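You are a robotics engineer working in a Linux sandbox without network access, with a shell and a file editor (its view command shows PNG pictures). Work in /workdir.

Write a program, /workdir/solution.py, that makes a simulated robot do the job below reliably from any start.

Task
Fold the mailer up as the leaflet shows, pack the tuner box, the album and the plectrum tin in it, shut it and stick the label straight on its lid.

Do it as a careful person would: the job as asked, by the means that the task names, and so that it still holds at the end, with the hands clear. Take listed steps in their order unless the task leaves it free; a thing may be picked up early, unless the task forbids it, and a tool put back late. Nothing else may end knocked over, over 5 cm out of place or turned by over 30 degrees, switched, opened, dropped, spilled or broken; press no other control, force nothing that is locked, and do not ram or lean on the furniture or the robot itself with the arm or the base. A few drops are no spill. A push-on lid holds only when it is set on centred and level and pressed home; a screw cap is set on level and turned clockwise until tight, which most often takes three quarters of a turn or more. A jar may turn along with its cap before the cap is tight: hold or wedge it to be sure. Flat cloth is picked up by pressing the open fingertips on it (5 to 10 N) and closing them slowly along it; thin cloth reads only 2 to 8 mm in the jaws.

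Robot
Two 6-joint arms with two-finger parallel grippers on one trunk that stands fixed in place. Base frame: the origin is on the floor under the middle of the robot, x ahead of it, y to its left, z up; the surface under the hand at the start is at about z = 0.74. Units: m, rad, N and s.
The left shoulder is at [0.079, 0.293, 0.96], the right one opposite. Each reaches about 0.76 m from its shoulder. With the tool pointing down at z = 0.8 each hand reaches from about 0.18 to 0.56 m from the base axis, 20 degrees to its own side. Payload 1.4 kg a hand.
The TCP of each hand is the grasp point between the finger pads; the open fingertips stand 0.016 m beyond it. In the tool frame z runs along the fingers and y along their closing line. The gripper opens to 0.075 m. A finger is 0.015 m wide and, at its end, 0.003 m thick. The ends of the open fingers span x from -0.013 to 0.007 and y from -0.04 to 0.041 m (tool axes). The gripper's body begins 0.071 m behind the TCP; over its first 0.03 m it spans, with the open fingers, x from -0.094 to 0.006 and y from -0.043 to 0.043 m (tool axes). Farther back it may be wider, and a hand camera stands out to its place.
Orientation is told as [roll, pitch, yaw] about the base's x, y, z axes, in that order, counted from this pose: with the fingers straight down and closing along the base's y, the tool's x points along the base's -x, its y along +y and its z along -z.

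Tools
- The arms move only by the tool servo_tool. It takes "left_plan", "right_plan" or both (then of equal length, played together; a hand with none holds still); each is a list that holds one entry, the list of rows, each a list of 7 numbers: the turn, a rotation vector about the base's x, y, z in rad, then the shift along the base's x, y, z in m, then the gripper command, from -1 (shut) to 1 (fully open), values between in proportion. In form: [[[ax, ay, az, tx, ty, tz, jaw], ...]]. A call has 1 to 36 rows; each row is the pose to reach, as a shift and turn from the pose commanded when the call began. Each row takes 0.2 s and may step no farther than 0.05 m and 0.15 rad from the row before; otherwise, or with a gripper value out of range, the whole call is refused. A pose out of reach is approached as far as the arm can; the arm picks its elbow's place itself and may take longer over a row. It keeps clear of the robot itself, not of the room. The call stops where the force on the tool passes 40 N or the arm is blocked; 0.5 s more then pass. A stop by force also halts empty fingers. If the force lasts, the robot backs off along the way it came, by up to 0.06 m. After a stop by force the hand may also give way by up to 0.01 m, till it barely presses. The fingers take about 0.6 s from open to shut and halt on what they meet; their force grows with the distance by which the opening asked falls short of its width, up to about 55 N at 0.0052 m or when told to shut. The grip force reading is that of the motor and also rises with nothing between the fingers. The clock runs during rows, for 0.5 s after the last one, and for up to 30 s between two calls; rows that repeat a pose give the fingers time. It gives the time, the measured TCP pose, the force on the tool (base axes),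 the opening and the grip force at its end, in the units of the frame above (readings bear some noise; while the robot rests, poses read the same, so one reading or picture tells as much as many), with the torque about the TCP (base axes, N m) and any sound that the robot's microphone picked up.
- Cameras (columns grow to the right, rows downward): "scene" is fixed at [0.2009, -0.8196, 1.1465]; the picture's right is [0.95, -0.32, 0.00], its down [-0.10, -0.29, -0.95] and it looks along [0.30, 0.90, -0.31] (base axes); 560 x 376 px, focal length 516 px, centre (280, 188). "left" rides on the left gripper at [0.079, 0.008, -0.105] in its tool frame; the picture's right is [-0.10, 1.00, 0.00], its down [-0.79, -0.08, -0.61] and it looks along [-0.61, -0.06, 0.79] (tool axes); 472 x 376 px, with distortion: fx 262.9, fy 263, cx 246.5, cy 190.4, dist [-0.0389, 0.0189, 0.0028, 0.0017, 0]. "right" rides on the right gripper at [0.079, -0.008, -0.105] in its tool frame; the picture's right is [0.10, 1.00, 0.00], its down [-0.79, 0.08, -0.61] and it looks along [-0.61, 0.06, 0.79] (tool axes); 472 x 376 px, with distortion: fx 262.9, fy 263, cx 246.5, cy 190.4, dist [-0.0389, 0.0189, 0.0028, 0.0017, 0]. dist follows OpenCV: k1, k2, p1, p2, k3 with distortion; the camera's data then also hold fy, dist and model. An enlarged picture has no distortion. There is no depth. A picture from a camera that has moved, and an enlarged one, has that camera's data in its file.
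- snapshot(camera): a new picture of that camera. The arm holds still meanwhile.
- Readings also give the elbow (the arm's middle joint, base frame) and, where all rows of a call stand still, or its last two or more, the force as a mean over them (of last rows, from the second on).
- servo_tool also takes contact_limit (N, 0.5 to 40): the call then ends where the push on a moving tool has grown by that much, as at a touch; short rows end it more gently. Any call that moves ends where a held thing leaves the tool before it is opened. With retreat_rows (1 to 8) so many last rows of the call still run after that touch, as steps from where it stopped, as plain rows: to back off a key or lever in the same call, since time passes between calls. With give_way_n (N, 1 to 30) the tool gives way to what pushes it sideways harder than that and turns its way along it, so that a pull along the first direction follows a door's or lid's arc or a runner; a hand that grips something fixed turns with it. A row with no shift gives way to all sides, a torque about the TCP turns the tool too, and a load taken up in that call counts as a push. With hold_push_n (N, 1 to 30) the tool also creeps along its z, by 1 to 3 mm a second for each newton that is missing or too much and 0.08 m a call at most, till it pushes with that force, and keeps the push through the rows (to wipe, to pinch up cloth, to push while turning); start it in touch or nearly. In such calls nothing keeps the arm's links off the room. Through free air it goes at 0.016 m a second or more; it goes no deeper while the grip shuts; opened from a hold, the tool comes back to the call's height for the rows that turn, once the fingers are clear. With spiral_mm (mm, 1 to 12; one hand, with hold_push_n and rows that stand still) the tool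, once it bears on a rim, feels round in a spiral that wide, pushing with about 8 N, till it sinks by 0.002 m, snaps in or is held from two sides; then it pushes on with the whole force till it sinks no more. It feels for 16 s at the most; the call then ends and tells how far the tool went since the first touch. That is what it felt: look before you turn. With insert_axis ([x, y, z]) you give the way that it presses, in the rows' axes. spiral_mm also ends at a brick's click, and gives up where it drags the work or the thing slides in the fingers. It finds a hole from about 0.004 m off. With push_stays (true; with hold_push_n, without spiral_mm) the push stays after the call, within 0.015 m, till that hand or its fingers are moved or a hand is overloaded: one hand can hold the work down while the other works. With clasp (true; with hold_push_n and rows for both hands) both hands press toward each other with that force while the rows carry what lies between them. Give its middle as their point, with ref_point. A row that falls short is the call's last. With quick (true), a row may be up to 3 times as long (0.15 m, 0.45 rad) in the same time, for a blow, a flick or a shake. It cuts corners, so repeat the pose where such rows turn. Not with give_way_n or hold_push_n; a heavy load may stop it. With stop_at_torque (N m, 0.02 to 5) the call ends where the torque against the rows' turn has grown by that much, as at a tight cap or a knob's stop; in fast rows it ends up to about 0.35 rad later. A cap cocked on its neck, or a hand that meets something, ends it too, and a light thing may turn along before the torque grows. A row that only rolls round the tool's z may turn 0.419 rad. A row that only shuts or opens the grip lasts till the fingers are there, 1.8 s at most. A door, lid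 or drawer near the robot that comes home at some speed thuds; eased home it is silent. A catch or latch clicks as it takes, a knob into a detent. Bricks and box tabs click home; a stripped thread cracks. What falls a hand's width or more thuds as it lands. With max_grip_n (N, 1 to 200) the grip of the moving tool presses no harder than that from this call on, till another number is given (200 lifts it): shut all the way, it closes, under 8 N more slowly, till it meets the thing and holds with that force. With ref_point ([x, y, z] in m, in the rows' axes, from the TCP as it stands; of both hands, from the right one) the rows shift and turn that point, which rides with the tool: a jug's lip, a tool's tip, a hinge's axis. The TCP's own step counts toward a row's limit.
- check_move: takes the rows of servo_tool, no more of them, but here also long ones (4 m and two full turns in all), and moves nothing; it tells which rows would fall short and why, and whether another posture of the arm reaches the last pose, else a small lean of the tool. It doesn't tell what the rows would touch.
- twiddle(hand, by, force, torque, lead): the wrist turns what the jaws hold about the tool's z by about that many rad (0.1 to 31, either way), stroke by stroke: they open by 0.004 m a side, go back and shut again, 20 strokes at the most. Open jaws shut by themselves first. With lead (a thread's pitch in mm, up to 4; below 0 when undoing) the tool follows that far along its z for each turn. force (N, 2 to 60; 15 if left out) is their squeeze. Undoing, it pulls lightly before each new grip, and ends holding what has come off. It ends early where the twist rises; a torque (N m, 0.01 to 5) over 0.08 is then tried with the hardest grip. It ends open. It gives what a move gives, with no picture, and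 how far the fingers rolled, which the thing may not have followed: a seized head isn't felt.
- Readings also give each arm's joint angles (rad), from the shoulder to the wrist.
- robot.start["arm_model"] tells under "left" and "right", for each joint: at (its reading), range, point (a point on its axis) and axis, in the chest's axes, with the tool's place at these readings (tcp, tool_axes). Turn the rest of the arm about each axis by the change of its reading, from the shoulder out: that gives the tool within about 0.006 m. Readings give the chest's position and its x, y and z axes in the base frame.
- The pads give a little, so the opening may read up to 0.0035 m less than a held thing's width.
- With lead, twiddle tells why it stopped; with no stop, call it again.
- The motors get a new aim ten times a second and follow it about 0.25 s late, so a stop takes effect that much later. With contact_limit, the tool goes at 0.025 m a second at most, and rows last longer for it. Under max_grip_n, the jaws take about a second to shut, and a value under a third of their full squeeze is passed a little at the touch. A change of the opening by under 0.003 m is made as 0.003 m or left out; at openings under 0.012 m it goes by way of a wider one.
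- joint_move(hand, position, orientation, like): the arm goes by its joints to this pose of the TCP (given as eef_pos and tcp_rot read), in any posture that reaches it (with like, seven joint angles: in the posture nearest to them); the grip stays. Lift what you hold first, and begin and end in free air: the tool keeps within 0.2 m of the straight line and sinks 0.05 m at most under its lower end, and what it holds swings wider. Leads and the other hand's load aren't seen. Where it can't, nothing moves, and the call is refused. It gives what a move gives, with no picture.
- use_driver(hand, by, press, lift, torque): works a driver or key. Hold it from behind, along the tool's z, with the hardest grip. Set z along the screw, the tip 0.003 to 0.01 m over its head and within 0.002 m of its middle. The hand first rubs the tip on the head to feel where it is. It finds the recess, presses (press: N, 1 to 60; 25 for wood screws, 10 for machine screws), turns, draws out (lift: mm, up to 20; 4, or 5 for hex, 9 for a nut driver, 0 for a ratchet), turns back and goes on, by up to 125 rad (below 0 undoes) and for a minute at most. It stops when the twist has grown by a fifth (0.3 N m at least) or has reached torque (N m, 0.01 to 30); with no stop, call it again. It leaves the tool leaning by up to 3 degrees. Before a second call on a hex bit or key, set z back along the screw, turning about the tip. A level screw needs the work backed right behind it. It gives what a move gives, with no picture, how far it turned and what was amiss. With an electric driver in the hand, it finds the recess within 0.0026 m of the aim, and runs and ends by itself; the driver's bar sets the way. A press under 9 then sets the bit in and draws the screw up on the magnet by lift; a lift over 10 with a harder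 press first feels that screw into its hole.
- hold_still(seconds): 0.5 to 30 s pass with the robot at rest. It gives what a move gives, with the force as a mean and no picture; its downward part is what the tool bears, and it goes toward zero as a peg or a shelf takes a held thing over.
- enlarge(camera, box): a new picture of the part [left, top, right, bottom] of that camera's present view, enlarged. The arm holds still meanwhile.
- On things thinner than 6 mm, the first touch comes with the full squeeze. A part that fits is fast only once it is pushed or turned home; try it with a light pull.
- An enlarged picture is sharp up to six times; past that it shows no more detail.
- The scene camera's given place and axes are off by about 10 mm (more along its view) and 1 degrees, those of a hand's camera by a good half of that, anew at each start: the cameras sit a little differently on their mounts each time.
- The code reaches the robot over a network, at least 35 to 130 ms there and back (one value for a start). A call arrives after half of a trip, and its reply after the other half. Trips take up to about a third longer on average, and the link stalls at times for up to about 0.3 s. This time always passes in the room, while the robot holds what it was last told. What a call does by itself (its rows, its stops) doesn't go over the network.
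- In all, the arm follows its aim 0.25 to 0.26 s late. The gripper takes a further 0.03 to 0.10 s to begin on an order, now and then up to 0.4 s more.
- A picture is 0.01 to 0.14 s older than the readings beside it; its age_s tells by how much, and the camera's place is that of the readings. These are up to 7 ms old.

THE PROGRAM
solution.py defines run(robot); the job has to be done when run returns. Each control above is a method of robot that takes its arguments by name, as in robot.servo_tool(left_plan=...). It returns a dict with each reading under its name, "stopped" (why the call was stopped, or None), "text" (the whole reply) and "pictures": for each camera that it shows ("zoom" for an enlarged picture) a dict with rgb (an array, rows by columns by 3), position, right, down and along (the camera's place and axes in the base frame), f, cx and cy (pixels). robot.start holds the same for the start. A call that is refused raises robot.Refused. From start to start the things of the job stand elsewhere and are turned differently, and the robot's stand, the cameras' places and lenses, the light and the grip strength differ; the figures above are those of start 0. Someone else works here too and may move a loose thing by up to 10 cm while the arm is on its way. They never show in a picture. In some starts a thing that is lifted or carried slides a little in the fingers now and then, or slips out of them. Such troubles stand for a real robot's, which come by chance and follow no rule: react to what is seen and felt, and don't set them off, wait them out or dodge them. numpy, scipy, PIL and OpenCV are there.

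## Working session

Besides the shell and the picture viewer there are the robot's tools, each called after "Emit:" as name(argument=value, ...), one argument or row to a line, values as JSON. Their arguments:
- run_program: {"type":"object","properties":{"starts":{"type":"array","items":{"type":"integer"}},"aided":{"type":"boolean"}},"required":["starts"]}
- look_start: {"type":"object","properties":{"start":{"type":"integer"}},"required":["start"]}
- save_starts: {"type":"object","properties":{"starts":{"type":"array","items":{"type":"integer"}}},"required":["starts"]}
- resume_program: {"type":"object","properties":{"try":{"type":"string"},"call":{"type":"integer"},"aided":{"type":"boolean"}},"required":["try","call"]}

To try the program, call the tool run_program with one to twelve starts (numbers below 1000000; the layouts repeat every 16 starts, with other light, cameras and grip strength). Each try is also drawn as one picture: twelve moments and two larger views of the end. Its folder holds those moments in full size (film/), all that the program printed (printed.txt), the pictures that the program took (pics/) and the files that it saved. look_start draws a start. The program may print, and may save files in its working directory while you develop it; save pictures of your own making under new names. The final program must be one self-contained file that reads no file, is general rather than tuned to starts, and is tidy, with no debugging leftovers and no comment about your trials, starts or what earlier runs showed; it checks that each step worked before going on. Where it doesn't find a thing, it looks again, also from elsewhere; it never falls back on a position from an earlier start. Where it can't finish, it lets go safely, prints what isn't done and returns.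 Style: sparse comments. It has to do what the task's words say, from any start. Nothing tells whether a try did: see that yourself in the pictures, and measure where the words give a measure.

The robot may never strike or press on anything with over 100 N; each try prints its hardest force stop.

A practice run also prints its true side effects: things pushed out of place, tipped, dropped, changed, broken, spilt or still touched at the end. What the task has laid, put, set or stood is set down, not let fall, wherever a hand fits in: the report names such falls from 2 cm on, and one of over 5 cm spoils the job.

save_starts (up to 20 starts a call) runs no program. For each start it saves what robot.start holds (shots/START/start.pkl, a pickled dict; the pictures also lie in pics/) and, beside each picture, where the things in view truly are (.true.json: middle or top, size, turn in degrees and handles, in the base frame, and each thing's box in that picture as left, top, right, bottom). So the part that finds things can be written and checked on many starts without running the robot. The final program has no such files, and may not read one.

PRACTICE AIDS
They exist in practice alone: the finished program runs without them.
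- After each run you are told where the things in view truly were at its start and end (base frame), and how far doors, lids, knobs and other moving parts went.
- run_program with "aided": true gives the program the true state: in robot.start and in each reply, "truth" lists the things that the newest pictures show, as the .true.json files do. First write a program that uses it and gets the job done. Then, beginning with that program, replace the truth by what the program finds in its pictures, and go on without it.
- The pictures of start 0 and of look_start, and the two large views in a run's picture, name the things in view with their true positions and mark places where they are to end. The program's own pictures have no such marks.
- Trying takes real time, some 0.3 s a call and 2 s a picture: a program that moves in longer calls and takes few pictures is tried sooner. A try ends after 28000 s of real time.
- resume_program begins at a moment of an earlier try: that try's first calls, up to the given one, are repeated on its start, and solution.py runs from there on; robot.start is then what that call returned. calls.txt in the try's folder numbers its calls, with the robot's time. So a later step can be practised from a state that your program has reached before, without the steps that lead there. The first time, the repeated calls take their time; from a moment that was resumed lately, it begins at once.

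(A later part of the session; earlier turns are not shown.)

```bash
cd /workdir && cat src/plan.py src/hands.py
```

```text
def surface(solid, step):
    """Points on the edges and faces of a piece given by two four-cornered ends."""
    a, b = solid[:4], solid[4:]
    spans = (a[0] - a[2], b[0] - b[2]), (a[0] - a[1], b[0] - b[1]), a - b
    i, j, k = np.meshgrid(*[np.linspace(0, 1, int(np.linalg.norm(s, axis=1).max() / step) + 2) for s in spans])
    on = (i % 1 == 0) | (j % 1 == 0) | (k % 1 == 0)
    i, j, k = i[on, None], j[on, None], k[on, None]
    ends = [(1 - i) * ((1 - j) * e[0] + j * e[1]) + i * ((1 - j) * e[2] + j * e[3]) for e in (a, b)]
    return (1 - k) * ends[0] + k * ends[1]


def panel_points(outline, step=0.011):
    rim = [a + (b - a) * t for a, b in zip(outline, np.roll(outline, -1, 0))
           for t in np.linspace(0, 1, int(np.linalg.norm(b - a) / 0.007) + 1, endpoint=False)]
    grid = np.stack(np.meshgrid(*map(np.arange, outline.min(0) + step / 2, outline.max(0), (step, step))), -1).reshape(-1, 2)
    P = np.vstack([rim, grid[inside(outline, grid)]])
    return np.c_[P, np.full(len(P), MID)]


PANEL_POINTS = {n: panel_points(p[3]) for n, p in PANELS.items()}
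STAND_POINTS = surface(np.array(slab(0.11, 0.15, -0.42, 0.42, 0.835) + slab(0.11, 0.15, -0.42, 0.42, 0.895)), 0.02)
WRIST = np.array([-0.044, 0, -0.182])
NOTHING = np.zeros((0, 3))


def box_distance(P, low, high):
    d = np.maximum(np.subtract(low, P), P - high)
    return np.linalg.norm(np.maximum(d, 0), axis=-1) + np.minimum(d.max(-1), 0)


def rod_distance(P, a, b):
    a, d = a[:, None], (b - a)[:, None]
    t = np.clip(np.sum((P - a) * d, -1) / np.sum(d * d, -1), 0, 1)
    return np.linalg.norm(P - a - t[..., None] * d, axis=-1)


def arm_distance(R, t, joints, width, points):
    """Distances of points from the hand and forearm, for a batch of postures."""
    P = (points - t[:, None]) @ R
    x, y, z = P[..., 0], np.abs(P[..., 1]) - width / 2, P[..., 2]
    cuts = np.array(FINGER[::-1]).T
    sides = np.stack([x - 0.006, 0.72 * (np.interp(z, cuts[0], cuts[1]) - x), -y, y - np.interp(z, cuts[0], cuts[2]), z, -0.085 - z], -1)
    finger = np.linalg.norm(np.maximum(sides, 0), axis=-1) + np.minimum(sides.max(-1), 0)
    half = max(0.046, width / 2 + 0.03)
    wrist = t + R @ WRIST
    return np.min([
        finger, box_distance(P, (-0.098, -half, -0.11), (0.006, half, -0.085)),
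        box_distance(P, (-0.02, -0.02, -0.15), (0.11, 0.02, -0.115)),
        rod_distance(points, t + R @ [-0.05, 0, -0.125], wrist) - 0.038,
        rod_distance(points, wrist, joints[:, 3]) - 0.045, np.linalg.norm(points - joints[:, 3:4], axis=-1) - 0.06,
        rod_distance(points, joints[:, 3], joints[:, 2]) - 0.042], 0)


def arm_points(arm, q, width):
    R, t, joints, _ = arm.chain.batch(q[None])
    T, wrist = pose(R[0], t[0]), t[0] + R[0] @ WRIST
    rods = [(app(T, [-0.05, 0, -0.125]), wrist, 0.038), (wrist, joints[0, 3], 0.045), (joints[0, 3], joints[0, 2], 0.042)]
    return np.vstack([app(T, surface(s, 0.028)) for s in hand_solids(width)]
                     + [a + (b - a) * k + r * BALL for a, b, r in rods for k in (0, 0.33, 0.67, 1)] + [joints[0, 3] + 0.06 * BALL])


class Aim:
    """What one waypoint asks: the hand's point `on` at `at`, leanings (tool axis, direction, weight) and room."""

    def __init__(self, at, on=(0, 0, 0), leans=(), opening=0.0, push=NO_PUSH, things=NOTHING, other=NOTHING,
                 firm=1.0, room=0.014, touch=True):
        self.at, self.on, self.leans, self.opening = np.array(at, float), np.array(on, float), leans, opening
        self.push, self.things, self.firm, self.room, self.touch = np.array(push, float), things, firm, room, touch
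        self.robot = np.vstack([STAND_POINTS, other])
        self.robot_room = np.r_[np.full(len(STAND_POINTS), 0.025), np.full(len(other), 0.05)]
        self.corners = np.vstack(hand_solids(opening))


def motor_angles(arm, Q, push):
    R, t, joints, axes = arm.chain.batch(Q)
    return Q - arm.zero + np.cross(axes, t[:, None] - joints) @ push / KP


def aim_errors(arm, aim, q):
    """Weighted shortfalls of one waypoint at q and at small steps from it."""
    Q = q + np.vstack([np.zeros(6), 1e-4 * np.eye(6)])
    R, t, joints, _ = arm.chain.batch(Q)
    motor = motor_angles(arm, Q, aim.push)
    out = [(t + R @ aim.on - aim.at) * aim.firm / 0.001]
    out += [(R @ a - b) * w if np.ndim(b) else ((R @ a)[:, 2:] - b) * w for a, b, w in aim.leans]
    out.append(np.maximum(np.maximum(arm.chain.lo - motor, motor - arm.chain.hi) + 0.09, 0) * 60)
    out.append(np.maximum(Q[:, 2:3] - 2.65, 0) * 15 + np.maximum(0.95 - np.minimum(Q, motor)[:, 2:3], 0) * 25)
    lowest = TABLE + (np.minimum(-0.25 * aim.corners[:, 2] - 0.006, 0.014) if aim.touch else aim.room)
    out.append(np.maximum(lowest - (aim.corners @ R[:, 2].T).T - t[:, 2:], 0) / 0.003)
    reach = np.linalg.norm(aim.things - t[0] - R[0] @ aim.on, axis=1)
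    room = np.clip(0.35 * reach - 0.009, -0.008 if aim.touch else aim.room, aim.room)
    for state, points, room, scale in (((R, t, joints), aim.things, room, 0.004),
                                       (arm.chain.batch(motor)[:3], aim.robot, aim.robot_room, 0.003)):
        short = room - arm_distance(*[s[:1] for s in state], aim.opening, points)[0]
        worst = np.argsort(-short)[:min(np.sum(short > 0), 40)]
        weight = 1 / (scale * (1 + 0.25 * np.arange(len(worst))))
        out.append((room[worst] - arm_distance(*state, aim.opening, points[worst])) * weight)
    out = np.hstack(out)
    return out[0], (out[1:] - out[0]).T / 1e-4


def solve(arm, aims, Q, smooth=2.0, rounds=25, fixed=()):
    """Joint angles that best meet a row of aims, and what they still cost."""
    n = len(aims)
    S = np.kron(np.diff(np.eye(n), axis=0), np.eye(6)) * smooth
    S = S.T @ S
    free = np.array([k not in fixed for k in range(n)])

    def weigh(Q):
        parts = [aim_errors(arm, a, q) if f else (np.zeros(6), 1e5 * np.eye(6)) for a, q, f in zip(aims, Q, free)]
        return sum(e @ e for e, _ in parts) + Q.ravel() @ S @ Q.ravel(), parts
    (cost, parts), damp = weigh(Q), 100.0
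    for _ in range(rounds):
        H, g = S + damp * np.eye(6 * n), S @ Q.ravel()
        for k, (e, J) in enumerate(parts):
            H[6 * k:6 * k + 6, 6 * k:6 * k + 6] += J.T @ J
            g[6 * k:6 * k + 6] += J.T @ e
        step = np.linalg.solve(H, -g).reshape(n, 6)
        new = Q + step / np.maximum(1, np.abs(step).max(1, keepdims=True) / 0.3)
        for _ in range(2):
            new[free] = pull_in(arm, aims, new, [(e + J @ d)[:3] for (e, J), d in zip(parts, new - Q)])[free]
        trial = weigh(new)
        if trial[0] < cost:
            done = cost - trial[0] < 0.004 * cost + 0.01 and damp < 50
            Q, (cost, parts), damp = new, trial, max(damp / 4, 0.5)
            if done:
                break
        elif damp > 2e4:
            break
        else:
            damp *= 6
    return Q, [e @ e for e, _ in parts], cost


def pull_in(arm, aims, Q, errors):
    """Takes the curvature out of a step, so that each point lies where the linear step meant it to."""
    R, t, joints, axes = arm.chain.batch(Q)
    p = t + np.einsum("kij,kj->ki", R, [a.on for a in aims])
    want = np.array([a.at + e * 0.001 / a.firm for a, e in zip(aims, errors)])
    J = np.cross(axes, p[:, None] - joints)
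    return Q + (J @ np.linalg.solve(J.transpose(0, 2, 1) @ J + 1e-4 * np.eye(3), (want - p)[..., None]))[..., 0]


class Plan:
    """The cheapest of several ways (lists of aims) to do one thing."""

    def __init__(self, arm, choices, seeds=((0, -1.3), (0, 0), (0, 1.3)), smooth=2.0):
        self.arm, starts = arm, []
        for k, aims in enumerate(choices):
            bare = [Aim(a.at, a.on, a.leans, a.opening, a.push, firm=a.firm) for a in aims]
            d = aims[0].at - arm.chain.point[0]
            for swing, roll in seeds:
                Q = [np.array([-arm.side * np.arctan2(d[1], d[0]), 0.4, 1.5, 1.0, np.pi / 2 + swing, roll])]
                for a in bare:
                    Q.append(solve(arm, [a], Q[-1][None], rounds=12)[0][0])
                Q = np.array(Q[1:])
                if all(j != k or np.abs(Q - P).max() > 0.25 for _, j, P in starts):
                    Q, _, cost = solve(arm, aims, Q, smooth, 6)
                    starts.append((cost, k, Q))
        ends = [(solve(arm, choices[k], Q, smooth), k) for _, k, Q in sorted(starts, key=lambda s: s[0])[:3]]
        (self.Q, self.costs, self.cost), self.choice = min(ends, key=lambda e: e[0][2])
        self.aims = choices[self.choice]
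        self.poses = [arm.chain.fk(q) for q in self.Q]

    def swept(self, which=slice(None)):
        """The points that this arm's motors are told to pass."""
        return np.vstack([arm_points(self.arm, motor_angles(self.arm, q[None], a.push)[0], a.opening)
                          for q, a in zip(self.Q[which], self.aims[which])])


def clearance(arm, Q, width, points):
    return arm_distance(*arm.chain.batch(Q)[:3], width, points).min(1) if len(points) else np.ones(len(Q))


def between(Q, n):
    return np.vstack([np.linspace(a, b, n, endpoint=False) for a, b in zip(Q, Q[1:])] + [Q[-1]])


def route(arm, q0, q1, opening, things, other, room=0.025):
    """Postures that lead from q0 to q1 clear of everything, and the least room they leave."""
    A, B = arm.chain.fk(q0)[:3, 3], arm.chain.fk(q1)[:3, 3]
    n = int(np.clip(max(np.linalg.norm(B - A) / 0.03, np.abs(q1 - q0).max() / 0.2), 3, 12)) + 2
    t = np.linspace(0, 1, n)[:, None]
    ends = clearance(arm, np.array([q0, q1]), opening, things)
    best = (-np.inf, None)
    for bulge in ([0, 0, 0.02], [0, 0, 0.08], [-0.06, 0, 0.08], [-0.03, 0.1 * arm.side, 0.08], [0, 0, 0.16]):
        P = A + t * (B - A) + np.sqrt(np.abs(np.sin(np.pi * t))) * bulge
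        Q = q0 + t * (q1 - q0)
        Q[1:-1] = [arm.chain.ik(pose(arm.chain.fk(q)[:3, :3], p), q, 0.1)[0] for q, p in zip(Q[1:-1], P[1:-1])]
        aims = [Aim(p, opening=opening, things=things, other=other, firm=0.02, room=room, touch=False) for p in P]
        Q = solve(arm, aims, Q, 6.0, 12, (0, n - 1))[0]
        fine = between(Q, 3)
        least = min(clearance(arm, fine, opening, things).min() - min(ends.min(), 0.012) + 0.012,
                    clearance(arm, fine[2:-2], opening, aims[0].robot).min() + 0.002)
        best = max(best, (least, Q), key=lambda b: b[0])
        if least > 0.009:
            break
    return best[1], best[0]


PARK = np.array([17, -24, 92, 82, 76, -86]) * D  # high to the side, with the camera on the work
HOLD = 20.0  # N with which a hand holds the mailer down


def ramp(x, xs, ys):
    return float(np.interp(x, xs, ys))


class Block:
    """A box-shaped thing; T is the middle of its underside."""

    def __init__(self, T, size):
        self.T, self.size = T, np.array(size)

    def corners(self):
        a, b, h = self.size / [2, 2, 1]
        return app(self.T, slab(-a, a, -b, b, 0) + slab(-a, a, -b, b, h))

    def points(self):
        return surface(self.corners(), 0.015)


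class Hands(World):
    """Planned moves among the things on the table."""

    def __init__(self, robot):
        super().__init__(robot)
        self.fixed = NOTHING  # points of the label feeder
        self.items = {}

    def other(self, arm):
        return self.right if arm is self.left else self.left

    def spot(self, u, v, z=0.0):
        return app(self.M, [u, v, z])

    def way(self, u, v, z=0.0):
        return self.M[:3, :3] @ unit([u, v, z])

    def frame(self, name, **angles):
        return self.M @ panel_poses({**self.angles, **angles})[name]

    def things(self, skip=(), **angles):
        poses = panel_poses({**self.angles, **angles})
        card = [app(self.M @ poses[n], P) for n, P in PANEL_POINTS.items() if n not in skip]
        P = np.vstack(card + [self.fixed] + [item.points() for item in self.items.values()])
        return P[P[:, 2] > TABLE + 0.005]

    def occupied(self, arm):
        """The points that an arm's motors are told to take up."""
        return arm_points(arm, motor_angles(arm, arm.q_goal[None], arm.push)[0], arm.opening)

    def travel(self, arm, q, opening=None):
        """Goes to a posture through free air."""
        opening = arm.opening if opening is None else opening
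        Q, room = route(arm, arm.q_goal, q, max(opening, arm.opening), self.things(), self.occupied(self.other(arm)))
        log('   travel', arm.name, len(Q), round(room, 3))
        return self.move({arm: [Way(arm.chain.fk(q), opening, NO_PUSH, 0.035) for q in between(Q, 2)[1:]]})

    def park(self, *arms):
        for a in arms:
            self.travel(a, PARK)

    def land(self, arm, T):
        """Comes down from just above T until the tips rest on what lies there."""
        self.move({arm: Way(shift(T, 0.009 * Z), speed=0.005)})
        self.settle(arm)
        self.move({arm: Way(shift(T, -0.004 * Z), speed=0.003)})
        arm.rest()

    def lift_off(self, arm, T):
        self.move({arm: Way(push=NO_PUSH)})
        arm.rest()
        self.move({arm: Way(T, speed=0.02)})

    def plan_hold(self, arm, spots, things, other, brace=NO_PUSH):
        """Where and how a hand can press the mailer down, clear of the other hand's work."""
        choices, lean = [], self.way(0.15, -0.5 * arm.side, -1)
        for p in spots:
            down = Aim(self.spot(*p, THICK), leans=[(Z, lean, 2)], push=brace - HOLD * Z, things=things, other=other)
            above = Aim(down.at + 0.03 * Z - 0.02 * lean, leans=down.leans, things=self.things(), touch=False, room=0.01)
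            choices.append([above, down])
        return Plan(arm, choices, smooth=8)

    def hold(self, plan):
        arm = plan.arm
        self.travel(arm, plan.Q[0], 0.0)
        self.land(arm, plan.poses[1])
        self.move({arm: Way(push=-HOLD * Z)})

    def work(self, arm, ways, **options):
        """Moves one hand; if the other holds the mailer down, it leans against the push."""
        holder = self.other(arm)
        if holder.push[2] > -5:
            return self.move({arm: ways}, **options)
        push, brace = arm.push, []
        for w in ways:
            push = push if w.push is None else np.asarray(w.push, float)
            brace.append(Way(push=holder.push * Z - 0.75 * push * [1, 1, 0]))
        return self.move({arm: ways, holder: brace}, **options)

    def sight(self, arm):
        """Corrects the mailer's place, as this arm sees it."""
        view = self.picture(arm.name)
        C, cov, share = fit_view(view, inv(view.T) @ self.M, self.angles, (10, 6, 3))
        near = app(inv(self.M), arm.at[:3, 3]) * [1, 1, 0]
        e = app(view.T @ C, near) - app(self.M, near)
        log('   sight', arm.name, round(share, 2), (e * 1000).round(1))
        return e if share > 0.3 else 0 * e

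    def approach(self, plan):
        """Goes to a plan's first posture and gives its poses, shifted to where this hand sees the mailer."""
        arm = plan.arm
        self.travel(arm, plan.Q[0], plan.aims[0].opening)
        self.settle(arm, tol=0.002, tries=2)
        e = self.sight(arm)
        plan.poses = [shift(arm.chain.fk(q), e) for q in plan.Q]
        return plan.poses

    def follow(self, plan, keys, speed=0.008, loaded=True, **options):
        ways = [Way(plan.poses[k], plan.aims[k].opening, plan.aims[k].push * loaded, speed) for k in keys]
        return self.work(plan.arm, ways, **options)
```

```bash
cd /workdir && cat src/folds.py src/job.py src/dev.py
```

```text
NAME = {1: "l", -1: "r"}


def radians(**angles):
    return {n: a * D for n, a in angles.items()}


class Folds(Hands):
    """How the hands go about each fold."""

    def prise_plan(self, arm, panel, edge, out, roll=44, lean=(0.1, 0), other=None):
        o, choices = self.way(*out), []
        pivot = app(self.frame(panel), [*edge, 0]) - 0.0705 * o
        pivot[2] = TABLE + THICK
        other = self.occupied(self.other(arm)) if other is None else other
        for s in (-1, 1):
            def aim(a, up=0.0):
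                leans = [(Y * s, o * np.cos(a * D) + Z * np.sin(a * D), 30), (Z, self.way(*lean, -1), 3)]
                return Aim(pivot + up * Z, [0, -s * 0.0375, 0], leans, 0.075, -(0 if up else HOLD) * Z, self.things(), other, touch=not up)
            choices.append([aim(-2.3, 0.03), aim(-2.3), aim(roll / 2), aim(roll)])
        return Plan(arm, choices, smooth=4)

    def take_edge(self, plan):
        """Stands one finger beyond a flat flap's crease and squeezes the other on its edge."""
        arm, far, offset = plan.arm, plan.aims[0].on, 0.0
        inward = unit(plan.poses[1][:3, :3] @ far * [1, 1, 0])
        for _ in range(4):
            self.land(arm, shift(self.approach(plan)[1], offset * inward))
            arm.lever = 0.4 * far
            self.move({arm: [Way(push=-HOLD * Z), Way(push=2.5 * inward - HOLD * Z)]}); mshow(self, arm, 'down')
            self.move({arm: Way(opening=0.0)}, hold=3, max_grip_n=10); mshow(self, arm, 'shut')
            if arm.width > 0.063:
                arm.rest()
                return
            offset += 0.003 if arm.width > 0.052 else -0.003
            self.leave_edge(arm)
        raise Failed("a flap's edge was not caught")

    def roll_edge(self, plan):
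        """Rolls the hand about the standing finger, which lifts the edge."""
        arm, poses = plan.arm, plan.poses
        on = unit(plan.aims[0].on) * arm.width / 2
        pivot, arm.lever = app(arm.goal, on), 1.2 * on
        turns = [blend(poses[k], poses[k + 1], t)[:3, :3] for k in (1, 2) for t in (0.5, 1)]
        return [Way(pose(R, pivot - R @ on)) for R in turns]

    def leave_edge(self, arm):
        self.move({arm: Way(opening=0.075, push=NO_PUSH)}, max_grip_n=200)
        arm.lever = np.zeros(3)
        arm.rest()
        self.move({arm: Way(shift(arm.goal, 0.03 * Z))})

    def prise(self, arm, panel, edge, out, roll=44):
        """Gives a flat flap a first bend, so that a finger fits under it."""
        plan = self.prise_plan(arm, panel, edge, out, roll)
        for _ in range(3):
            self.take_edge(plan)
            self.move({arm: self.roll_edge(plan)}, hold=3); mshow(self, arm, 'roll')
            held = arm.width > 0.052
            self.leave_edge(arm)
            if held:
                self.angles[panel] = 17 * D
                return
        raise Failed("a flap could not be lifted")

    def hook(self, panel, edge, out, s, opening, keys, lean=(0.1, 0), other=NOTHING):
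        """Aims for a finger that takes a raised flap by its edge and swings it up; shut fingers use their outside.

        A key is (hinge angles, how far the tip is past the edge, force along the flap, force across it, undercut)."""
        o, lean, aims = self.way(*out), self.way(*lean, -1), []
        for angles, depth, along, across, undercut in keys:
            T = self.frame(panel, **angles)
            by_tip = (o * np.cos(undercut * D) - Z * np.sin(undercut * D)) @ T[:3, :3] @ [*out, 0] < 0
            at, up = app(T, [*(np.array(edge) - depth * by_tip * np.array(out)), 0]), depth * (not by_tip)
            on = [0, s * (opening / 2 if opening else -0.003 - 0.19 * up), -up]
            tilt = (undercut + (0 if opening else 11)) * D
            leans = [(Y * s, o * np.cos(tilt) - Z * np.sin(tilt), ramp(T[2, 2], [0.3, 0.9], [8, 20])), (Z, lean, 4)]
            if not aims:
                aims = [Aim(at + 0.009 * o + up * Z, on, leans, opening, things=self.things(), other=other, touch=not up) for up in (0.035, 0)]
            aims.append(Aim(at, on, leans, opening, T[:3, :3] @ [*(-along * np.array(out)), across], self.things([panel], **angles), other))
        return aims

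    def pinch(self, panel, place, along, s, angles, opening=0.0, back=0.0, push=NO_PUSH, on=0, skip=(), firm=25, other=NOTHING, dip=0.0):
        """The aim for fingers astride a flap, pointing along it or dipping under it."""
        T = self.frame(panel, **angles)
        z = T[:3, :3] @ unit([*along, 0])
        z, normal = z * np.cos(dip) - T[:3, 2] * np.sin(dip), T[:3, 2] * np.cos(dip) + z * np.sin(dip)
        at = app(T, [*place, MID * (1 - abs(on)) - 0.02 * np.sin(dip)]) - back * z
        return Aim(at, [0, -on * s * opening / 2, 0], [(Y * s, normal, 25), (Z, z, firm)], opening, push, self.things([panel, *skip], **angles), other)

    def front_plan(self, arm):
        """Hooks the front wall up, takes it between the fingers and bends it over."""
        choices, v = [], 0.05 * arm.side
        now = self.angles["front"] / D
        for s in (-1, 1):
            keys = [(radians(front=a), ramp(a, [now, 32], [0.0625 * np.sin(now * D) + 0.001, 0.011]), ramp(a, [25, 60], [6.5, 1]), ramp(a, [now, 20], [0.5, 4.5]), 16)
                    for a in (now, 12, 20, 32, 46, 60, 74)]
            aims = self.hook("front", (-0.129, v), (-1, 0), s, 0.04, keys)
            grasp = ("front", (-0.1, v), (1, -0.62 * arm.side), -s)
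            aims.append(self.pinch(*grasp, radians(front=78), 0.04, push=self.way(1, 0, 0.15) * 4, on=1))
            aims.append(self.pinch(*grasp, radians(front=78)))
            aims += [self.pinch(*grasp, radians(front=a), push=-8 * Z) for a in (92, 110, 125, 139, 152)]
            choices.append(aims)
        return Plan(arm, choices, smooth=5)

    def front_ear_plan(self, arm, first=NOTHING, last=NOTHING):
        k, ear = arm.side, "fear_" + NAME[arm.side]
        grasp = (ear, (-0.099, k * 0.146), (1, 0), -k)
        now, front = self.angles[ear] / D, min(self.angles["front"] / D, 88)
        aims = [self.pinch(*grasp, {}, 0.035, back) for back in (0.05, 0.0)]
        aims += [self.pinch(*grasp, radians(**{ear: a}, front=front), other=first) for a in (now, 20, 45, 70, 92, 112, 132, 152)]
        aims.append(self.pinch(*grasp, radians(**{ear: 92}, front=front), 0.02, 0.05))
        return Plan(arm, [aims], smooth=1)

    def slip_under(self, under, length):
        """The aims that bring a fingertip down on the table and along it to where `under` has it."""
        under.at[2] = TABLE
        back = -length * unit(under.leans[1][1] * [1, 1, 0])
        return [Aim(under.at + back + up * Z, under.on, under.leans, under.opening, things=self.things(), touch=not up) for up in (0.035, 0)] + [under]

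    def side_grip(self, panel, k, s, angles, place, slant, opening, force=(0, 0), dip=0, on=0):
        """The aim for fingers astride a flap of the back wall or lid; force is (along the back wall, across it)."""
        push = self.frame("back", **angles)[:3, :3] @ [-force[0], 0, force[1]]
        along = (np.sin(slant * D), -k * np.cos(slant * D))
        return self.pinch(panel, (place[0], k * place[1]), along, s, angles, opening, push=push, on=on, firm=6 if opening else 20, dip=dip * D)

    def back_plan(self, arm):
        """Slides a finger under a lid wing, swings lid and back wall up, takes the wing and bends them over."""
        k, wing, choices = arm.side, "wing_" + NAME[arm.side], []
        for s in (-1, 1):
            def aim(a, place, slant, dip=0, opening=0.024, force=(0, 2.5), bent=8, on=1):
                return self.side_grip(wing, k, s, radians(back=a, lid=min(a, 2), **{wing: bent}), place, slant, opening, force, dip, on)
            aims = self.slip_under(aim(0, (0.187, 0.107), 30, 36, 0.05, (0, 0), 0), 0.06)
            aims += [aim(*key) for key in ((14, (0.187, 0.106), 30, 28, 0.045), (23, (0.185, 0.105), 28, 18, 0.035), (35, (0.182, 0.105), 20, 10, 0.03),
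                                           (48, (0.18, 0.106), 5, 3), (65, (0.178, 0.109), -18), (85, (0.176, 0.113), -32), (105, (0.176, 0.116), -32))]
            aims += [aim(105, (0.176, 0.118), -32, 0, 0.0, (4, 2.2), bent, 0) for bent in (5, -24)]
            aims += [aim(a, (0.176, 0.118), -32, 0, 0.0, (ramp(a, [105, 145], [7, 5]), ramp(a, [120, 150], [2.2, 8])), 0, 0) for a in (105, 120, 132, 142, 151)]
            aims.append(aim(90, (0.176, 0.118), -32, 0, 0.0, (0, 0), 0, 0))
            choices.append(aims)
        return Plan(arm, choices, smooth=4)

    def back_ear_plan(self, arm, other=NOTHING):
        """Pushes a back ear round with the shut fingertips."""
        k, ear = arm.side, "bear_" + NAME[arm.side]
        now, aims = self.angles[ear] / D, []
        for a, away, up in ((now, 0.016, 0.03), (now, 0.016, 0), (now, 0, 0), *[(a, 0, 0) for a in range(19, 160, 14) if a > now + 8]):
            angles = radians(**{ear: a})
            T = self.frame(ear, **angles)
            n, out = T[:3, 2], k * T[:3, 1]
            lean = self.way(ramp(a, [15, 120], [0, 0.55]), -k * ramp(a, [40, 140], [0.85, 0.3]), -1)
            camera = self.way(-1, -k * ramp(a, [15, 110], [0, 1.2]))
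            aims.append(Aim(app(T, [0.1, k * 0.146, -0.005 - away]) + up * unit(Z + out), leans=[(Z, lean, 6), (X, unit(camera - lean * (camera @ lean)), 3)],
                            push=n * 1.2 * (not away), things=self.things(**angles), other=other, touch=not away, room=0.008 if away else 0.025))
        return Plan(arm, [aims], smooth=3)

    def upright_plan(self, arm):
        """Takes a lid wing and brings the back wall upright."""
        k, wing, choices = arm.side, "wing_" + NAME[arm.side], []
        now = self.angles["back"] / D
        for s, slant in ((-1, -30), (1, -30), (-1, -55), (1, -55)):
            def aim(a, opening, back=0.0, force=0):
                place = 0.195 - back * np.sin(slant * D), 0.124 + back * np.cos(slant * D)
                return self.side_grip(wing, k, s, radians(back=a), place, slant, opening, (force, 0))
            choices.append([aim(now, 0.045, 0.06), aim(now, 0.045), aim(now, 0), aim((now + 94) / 2, 0, force=4), aim(94, 0, force=5), aim(88, 0.06), aim(88, 0.06, 0.06)])
        return Plan(arm, choices, smooth=4)

    def side_plan(self, arm):
        """Pushes a side wall up from below, rolls its inner half over and squeezes it home between the fingers."""
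        k, n, choices = arm.side, NAME[arm.side], []
        outer, top, inner, u = "outer_" + n, "top_" + n, "inner_" + n, -0.008
        now = (self.angles[top] + self.angles[inner]) / D
        o, lean = self.way(0, k), self.way(0.2, 0, -1)

        def shape(a, b):
            bent = ramp(b, [now, 100, 180], [0, 25, 90])
            return radians(**{outer: a, top: bent, inner: b - bent})
        edge = app(self.frame(inner), [u, k * 0.242, 0])
        start = edge + (0.008 - 0.35 * (edge[2] - TABLE - 0.006)) * o
        start[2] = TABLE + 0.006
        for s in (-1, 1):
            def aim(at, tilt, things, opening=0.0, push=NO_PUSH, face=0.003, touch=True):
                leans = [(Y * s, o * np.cos(tilt * D) - Z * np.sin(tilt * D), 20), (Z, lean, 3)]
                return Aim(at, [0, -s * (opening / 2 + face), 0], leans, opening, push, things, touch=touch)

            def rest(a, b):
                return self.things([outer, top, inner, "fear_" + n, "bear_" + n], **shape(a, b))
            aims = [aim(start + 0.04 * o + 0.055 * Z, 40, self.things(), touch=False), aim(start, 40, rest(0, now)),
                    aim(self.spot(u, k * 0.188, 0.008), 40, rest(8, 60), push=-2.5 * o)]
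            for a, opening in ((20, 0), (35, 0), (50, 0), (65, 0.014), (80, 0.026), (91, 0.038)):
                T = self.frame(outer, **shape(a, now))
                aims.append(aim(app(T, [u, k * 0.175, 0]), ramp(a, [20, 80], [40, 24]), rest(a, now), opening, 2.5 * T[:3, 2]))
            for b, tilt, spare, force in ((50, 27, 0.018, 1.5), (63, 30, 0.012, 2), (76, 28, 0.003, 2.5), (90, 23, -0.002, 3), (105, 17, -0.002, 3.5),
                                          (120, 12, -0.002, 4), (135, 7, -0.001, 4), (150, 3, 0, 3), (165, 0, 0, 2), (180, 0, -0.01, 2)):
                at = app(self.frame(inner, **shape(90, b)), [u, k * 0.221, 0])
                opening = max(((self.spot(0, k * 0.1095) - at) @ o + spare) / np.cos(tilt * D), 0)
                push = -force * (Z + ramp(b, [50, 90], [1, 0]) * o)
                aims.append(aim(at, tilt, rest(90, b), opening, push, ramp(b, [76, 105, 165, 180], [0.003, 0, 0, 0.005])))
            choices.append(aims)
        return Plan(arm, choices, smooth=5)


class Job(Folds):
    def open_off(self, arm, opening=0.03, back=0.06):
        self.move({arm: Way(opening=opening, push=NO_PUSH)}, hold=2)
        self.move({arm: Way(shift(arm.goal, -back * arm.goal[:3, 2]))})

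    def let_up(self, hold):
        self.lift_off(hold.arm, hold.poses[0])

    def slide(self, arms, goal):
        """Slides the mailer over the table with the hands that pinch it."""
        self.move({a: Way(goal @ inv(self.M) @ a.goal, speed=0.012) for a in arms})
        self.M = goal

    def raise_front(self):
        L, R = self.left, self.right
        for _ in range(3):
            self.prise(R, "front", (-0.129, -0.06), (-1, 0), 22)
            self.look(front=(0, 30))
            if self.angles["front"] > 3.5 * D:
                break
        plan = self.front_plan(R); log(np.round(plan.costs))
        hold = self.plan_hold(L, [(0.03, 0.02), (0.03, 0.05)], self.things(front=90 * D), plan.swept(slice(0, 11)), self.way(-1, 0) * 5)
        poses = self.approach(plan)
        self.hold(hold)
        self.land(R, poses[1])
        T = shift(poses[2], self.way(1, 0) * 0.002)
        T[2, 3] = R.at[2, 3] - 0.002
        self.move({R: Way(T, speed=0.004)})
        self.follow(plan, range(2, 11), 0.006)
        self.move({R: Way()}, hold=3); mshow(self, R, 'grasp')
        self.let_up(hold)
        self.park(L)
        self.follow(plan, range(11, 16), 0.005); tshow(self)
        self.robot.hold_still(seconds=20)
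        self.follow(plan, (14, 13, 12, 11))
        self.move({R: Way(opening=0.03, push=NO_PUSH)}, hold=2)
        self.angles['front'] = 87 * D
        self.look(front=(60, 100), fear_l=(-24, 9), fear_r=(-24, 9))
        self.move({R: Way(opening=0.0)}, hold=3)

    def raise_back(self):
        L, R = self.left, self.right
        self.slide([R], self.station); self.look()
        plan = self.back_plan(L); log(np.round(plan.costs))
        swing = np.vstack([self.things(back=a * D) for a in (10, 45, 70, 90, 104)])
        hold = self.plan_hold(R, [(-0.01, 0.0), (-0.02, -0.015)], swing, plan.swept(slice(0, 12)), self.way(1, 0) * 2); log(hold.cost, hold.choice)
        poses = self.approach(plan)
        self.land(L, poses[1])
        down = R.goal
        self.move({R: Way(turn(self.way(1, 0), down[:3, 3], 1.5 * D) @ turn(self.way(0, 1), self.spot(0.316, 0), 7 * D) @ down, speed=0.01)})
        T = poses[2].copy()
        T[2, 3] = L.at[2, 3] - 0.001
        self.move({L: Way(T, speed=0.005)}); zoom(self, (0.08, 0.05, 0.03), 0.5)
        self.move({R: Way(down, speed=0.01)})
        self.open_off(R, 0.02)
        self.hold(hold)
        before = self.M
        self.look(back=(0, 18), wing_l=(0, 30)); save(self, 'under')
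        plan.poses = [self.M @ inv(before) @ T for T in plan.poses]
        self.swing_back(plan, hold)

    def swing_back(self, plan, hold):
        L, R = self.left, self.right
        self.follow(plan, range(3, 10)); self.angles['back'] = 100 * D; self.look(back=(80, 120), lid=(-9, 24), wing_l=(-9, 30))
        self.follow(plan, [10])
        self.move({L: Way()}, hold=3)
        self.follow(plan, (11, 12)); mshow(self, L, 'wing')
        self.let_up(hold)
        self.park(R)
        self.follow(plan, range(13, 17)); mshow(self, L, 'over'); self.angles['back'] = 145 * D; self.look(back=(126, 165), lid=(-18, 24))
        self.robot.hold_still(seconds=30); tshow(self)
        self.follow(plan, (15, 14, 13, 12, 17), 0.01, False)
        self.open_off(L, 0.06, 0.07)
        self.park(L)
        self.angles.update(radians(back=87, lid=0, wing_l=0))
        self.look(0.016, back=(51, 105), lid=(-15, 24), wing_l=(-24, 24), bear_l=(-24, 9), bear_r=(-24, 9))

    def fold_front_ears(self):
        arms = self.left, self.right
        plans = {a: self.front_ear_plan(a) for a in arms}; log(*[np.round(p.costs) for p in plans.values()])
        for a in arms:
            self.approach(plans[a])
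            self.follow(plans[a], [1])
        self.move({a: Way(plans[a].poses[2], 0.0) for a in arms}, hold=3)
        for a in arms:
            self.follow(plans[a], range(3, 10))
            self.robot.hold_still(seconds=4); tshow(self)
            self.follow(plans[a], (8, 7, 6))
        self.angles.update(radians(fear_l=92, fear_r=92))
        self.look()
        self.slide(arms, self.station)
        self.move({a: Way(opening=0.02) for a in arms}, hold=2)
        self.move({a: Way(shift(a.goal, -0.05 * a.goal[:3, 2])) for a in arms})
        self.park(*arms)
        self.look(fear_l=(60, 110), fear_r=(60, 110), front=(66, 96))

    def hold_beside(self, plan):
        k = plan.arm.side
        hold = self.plan_hold(self.other(plan.arm), [(0.0, -k * 0.03), (0.0, -k * 0.05), (0.01, -k * 0.065)], self.things(), plan.swept(), self.way(0, k))
        log(np.round(plan.costs), hold.cost, hold.choice)
        self.approach(plan)
        self.hold(hold)
        return hold

    def fold_back_ear(self, arm):
        plan = self.back_ear_plan(arm)
        hold, n = self.hold_beside(plan), len(plan.Q)
        self.follow(plan, range(1, n))
        self.robot.hold_still(seconds=4); tshow(self)
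        self.follow(plan, range(n - 2, n - 8, -1), loaded=False)
        self.move({arm: Way(shift(arm.goal, -0.06 * arm.goal[:3, 2]))})
        self.angles['bear_' + NAME[arm.side]] = 90 * D
        self.let_up(hold)
        self.park(hold.arm, arm)
        self.look(back=(51, 99), **{'bear_' + NAME[arm.side]: (60, 120)})

    def stand_back(self, arm):
        plan = self.upright_plan(arm); log(np.round(plan.costs))
        self.approach(plan)
        self.follow(plan, (1, 2))
        self.move({arm: Way()}, hold=3)
        self.follow(plan, (3, 4)); zoom(self, (0, 0, 0.05), 0.5)
        self.follow(plan, (5, 6))
        self.angles["back"] = 86 * D
        self.park(arm)
        self.look(back=(60, 99), lid=(-15, 24))

    def fold_side(self, arm):
        plan = self.side_plan(arm)
        hold = self.hold_beside(plan); save(self, 'held%d' % arm.side)
        for ks in ([1, 2], [3, 4, 5], [[6, 7], 8], [9, 10, 11, 12], [13, 14, 15], [16, 17, 18]):
            steps(self, plan, ks, 'side', speed=0.005); zoom(self, (0, 0.12 * arm.side, 0.05), 0.35)
        self.move({arm: Way()}, hold=5); mshow(self, arm, 'crimp')
        self.open_off(arm, 0.025)
        self.let_up(hold)
        self.park(hold.arm, arm)
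        n = NAME[arm.side]; self.angles.update(radians(**{'outer_' + n: 90, 'top_' + n: 90, 'inner_' + n: 90})); self.look()


import pickle, base64, zlib, copy
np.set_printoptions(suppress=True,linewidth=200)
_f=[]
def log(*a):
    if not _f: _f.append(open('log.txt','w'))
    _f[0].write(' '.join(map(str,a))+'\n'); _f[0].flush()
SHORT={'front wall':'front','back wall':'back','lid':'lid','tuck flap':'tuck'}
for _s in ('left','right'):
    for _a,_b in (('outer wall','outer'),('wall top','top'),('inner wall','inner'),('front ear','fear'),('back ear','bear'),('lid wing','wing'),('wing','wing')):
        SHORT[_s+' '+_a]=_b+'_'+_s[0]
def tangles(truth):
    d={SHORT.get(t['name'][7:],t['name'][7:]):t['now'] for t in truth or [] if 'now' in t}; n={t['name']:t for t in truth or []}
    if 'back' not in d and 'lid' in d and 'mailer' in n:
        p=app(inv(truthM(truth)),n['mailer lid']['centre']); d['back']=round(np.arctan2(p[2]-MID,p[0]-0.0665)/D-d['lid']*0.507,1)
    return d
def truthM(t):
    t={x['name']:x for x in t}; m=t['mailer']
    return pose(rv(Z*(m['yaw']+90)*D),[*m['centre'][:2],0.74])
class Tap:
    def __init__(s,robot,n=0): s.r=robot; s.n=n; s.start=robot.start; s.Refused=robot.Refused; s.truth=robot.start.get('truth'); s.b=None; s.keep=True; s.time=0
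    def __getattr__(s,k):
        f=getattr(s.r,k)
        def g(**kw):
            r=f(**kw); s.n+=1
            s.truth=r.get('truth',s.truth); s.time=r.get('time_s',s.time)
            if r.get('stopped'): log('  !! call',s.n,'stopped:',str(r['stopped'])[:150])
            for l in r['text'].split('\n'):
                if any(w in l.lower() for w in('sound','heard','click','thud','out of reach')) and k!='check_move': log('  !! call',s.n,l[:200])
            if r.get('pictures') and s.keep and k in('snapshot','enlarge'):
                pickle.dump(dict(n=s.n,kw=kw,pic=next(iter(r['pictures'].values())),truth=r.get('truth'),state=state_of(s.b) if s.b else None),open('shot%04d.pkl'%s.n,'wb'))
            return r
        return g
def plain(o):
    if isinstance(o,View): return ('View',{k:(v.name if k=='arm' and v else v) for k,v in o.__dict__.items() if k not in('rgb','im','yellow','blocked')})
    if isinstance(o,dict) and any(isinstance(v,View) for v in o.values()): return ('Views',{k:plain(v)[1] for k,v in o.items()})
    if isinstance(o,dict) and any(isinstance(v,Block) for v in o.values()): return ('Blocks',{k:v.__dict__ for k,v in o.items()})
    return o
def state_of(b):
    d={k:plain(v) for k,v in b.__dict__.items() if k not in('robot','arms','left','right','reply','sights')}
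    d['reply']={k:v for k,v in b.reply.items() if k not in('pictures','truth')}
    d['arms']={h:dict(a.__dict__,chain=a.chain.__dict__) for h,a in b.arms.items()}
    d['n']=getattr(b.robot,'n',0)
    return copy.deepcopy(d)
def restore(d,robot=None,cls=None):
    cls=cls or globals().get('Job',World)
    b=cls.__new__(cls); b.__dict__.update(d); b.arms={}
    for h,x in d['arms'].items():
        a=Arm.__new__(Arm); a.lever=np.zeros(3); a.__dict__.update(x); a.chain=Chain.__new__(Chain); a.chain.__dict__.update(x['chain']); b.arms[h]=a
    b.left,b.right=b.arms['left'],b.arms['right']
    for k,v in d.items():
        if isinstance(v,tuple) and v and isinstance(v[0],str) and v[0]=='View':
            w=View.__new__(View); w.__dict__.update(v[1]); w.arm=b.arms.get(w.arm); setattr(b,k,w)
        if isinstance(v,tuple) and v and isinstance(v[0],str) and v[0]=='Views':
            o={}
            for n,x in v[1].items():
                w=o[n]=View.__new__(View); w.__dict__.update(x); w.arm=b.arms.get(w.arm)
            setattr(b,k,o)
        if isinstance(v,tuple) and v and isinstance(v[0],str) and v[0]=='Blocks': setattr(b,k,{n:Block(**x) for n,x in v[1].items()})
    for n in PANELS: b.angles.setdefault(n,0.0)
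    if robot is not None: b.robot=Tap(robot,d['n']); b.robot.b=b
    return b
def begin(robot):
    if 'STATE' in globals(): return restore(pickle.loads(zlib.decompress(base64.b64decode(STATE))),robot)
    t=Tap(robot); t.b=globals().get('Job',World)(t); return t.b
def save(b,name):
    pickle.dump(state_of(b),open(name+'.state','wb')); log('== saved',name,'call',b.robot.n,'t',b.robot.time)
def tshow(b,tag=''):
    t=b.robot.truth or []
    log('   ',b.robot.n,tag,changed(b),*[(x['centre'],x['yaw'],x['tilt']) for x in t if x['name']=='mailer'])
_last={}
def changed(b):
    t=tangles(b.robot.truth); d={k:v for k,v in t.items() if abs(v-_last.get(k,0))>0.9}; _last.update(d); return d
def mshow(b,a,tag=''):
    M=b.M; f=lambda T:(app(inv(M),T[:3,3])*1000).round(1)
    log(b.robot.n,tag,a.name[0],'goal',f(a.goal),'at',f(a.at),'rot',(M[:3,:3].T@logr(a.at[:3,:3]@a.goal[:3,:3].T)/D).round(1),'F',(M[:3,:3].T@a.force).round(1),'w',a.width,changed(b))
def zoom(b,P,w=0.2,tag=''):
    v=b.zoom('scene',[app(b.M,P)],w/3); tshow(b,tag); return v

def gauge(b,truth=None):
    """ties truth to the robot's frame"""
    b.G=b.M@inv(truthM(truth or b.robot.truth)); cheat(b,b.robot.start.get('truth') or []); cheat(b)
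def cheat(b,truth=None):
    truth=b.robot.truth if truth is None else truth
    for t in truth:
        T=b.G@pose(rv(Z*t.get('yaw',0)*D),[*t.get('centre',[0,0])[:2],TABLE])
        if t['name']=='mailer': b.M=b.G@truthM(truth)
        if t['name'] in('tuner box','album','plectrum tin'): b.items[t['name']]=Block(T,t['size'])
        if t['name']=='label' and not len(b.fixed):
            if (T[0,1]<0): T=T@pose(rv(Z*np.pi),[0,0,0])
            b.fixed=np.vstack([Block(T@pose(np.eye(3),[0,0.026,0]),[0.12,0.118,0.075]).points(),Block(T@pose(np.eye(3),[0,0,0.073]),[0.076,0.114,0.002]).points()]); b.label=T
    b.angles.update({k:v*D for k,v in tangles(truth).items()})
def peek(b,P=(0.02,0,0.07),w=0.75,tag=''):
    zoom(b,P,w,tag); cheat(b)

_send=Body.send; _t=[]
def _traced(b,rows,**o):
    r=_send(b,rows,**o)
    if not _t: _t.append(open('trace.txt','w'))
    if b.M is not None:
        f=lambda T:(app(inv(b.M),T[:3,3])*1000).round(1); g=lambda v:(b.M[:3,:3].T@v).round(1)
        for h in rows:
            a=b.arms[h]; print(b.robot.n,h[0],'goal',f(a.goal),'at',f(a.at),'cmd',f(a.cmd),'push',g(a.push),'F',g(a.force),'w',a.width,'q',(a.q/D).round(1),{k:v for k,v in tangles(b.robot.truth).items() if abs(v)>0.7},file=_t[0],flush=True)
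    return r
Body.send=_traced

def steps(b,p,keys,tag,**o):
    for k in keys:
        ok=b.follow(p,k if isinstance(k,(list,range)) else [k],**o); mshow(b,p.arm,(tag,k))
        if not ok: raise Failed(tag)

_look=World.look; _seen={}
_pic=World.picture
def _picture(b,*a):
    v=_pic(b,*a); t=b.robot.truth if hasattr(b.robot,'n') else None
    if t: _seen.update(tangles(t)); _seen.update({'M':truthM(t)} if any(x['name']=='mailer' for x in t) else {})
    return v
World.picture=_picture
def _logged_look(b,*a,**k):
    _seen.clear(); M0=b.M; f=_look(b,*a,**k); e=''
    if 'M' in _seen and hasattr(b,'G'):
        T=b.G@_seen['M']; e=((f.M-T)[:2,3]*1000).round(1),round(logr(f.M[:3,:3]@T[:3,:3].T)[2]/D,1)
    log('  look',b.robot.n,len(f.views),'share %.2f'%f.share,'moved',(app(inv(M0),f.M[:3,3])[:2]*1000).round(),round(logr(f.M[:3,:3]@M0[:3,:3].T)[2]/D,1),'err',*e,
        ' '.join('%s %d/%s(%.1f)'%(n,round(a/D),_seen.get(n),f.support[n]) for n,a in f.angles.items() if n in k or abs(a/D-_seen.get(n,a/D))>4))
    return f
World.look=_logged_look
```

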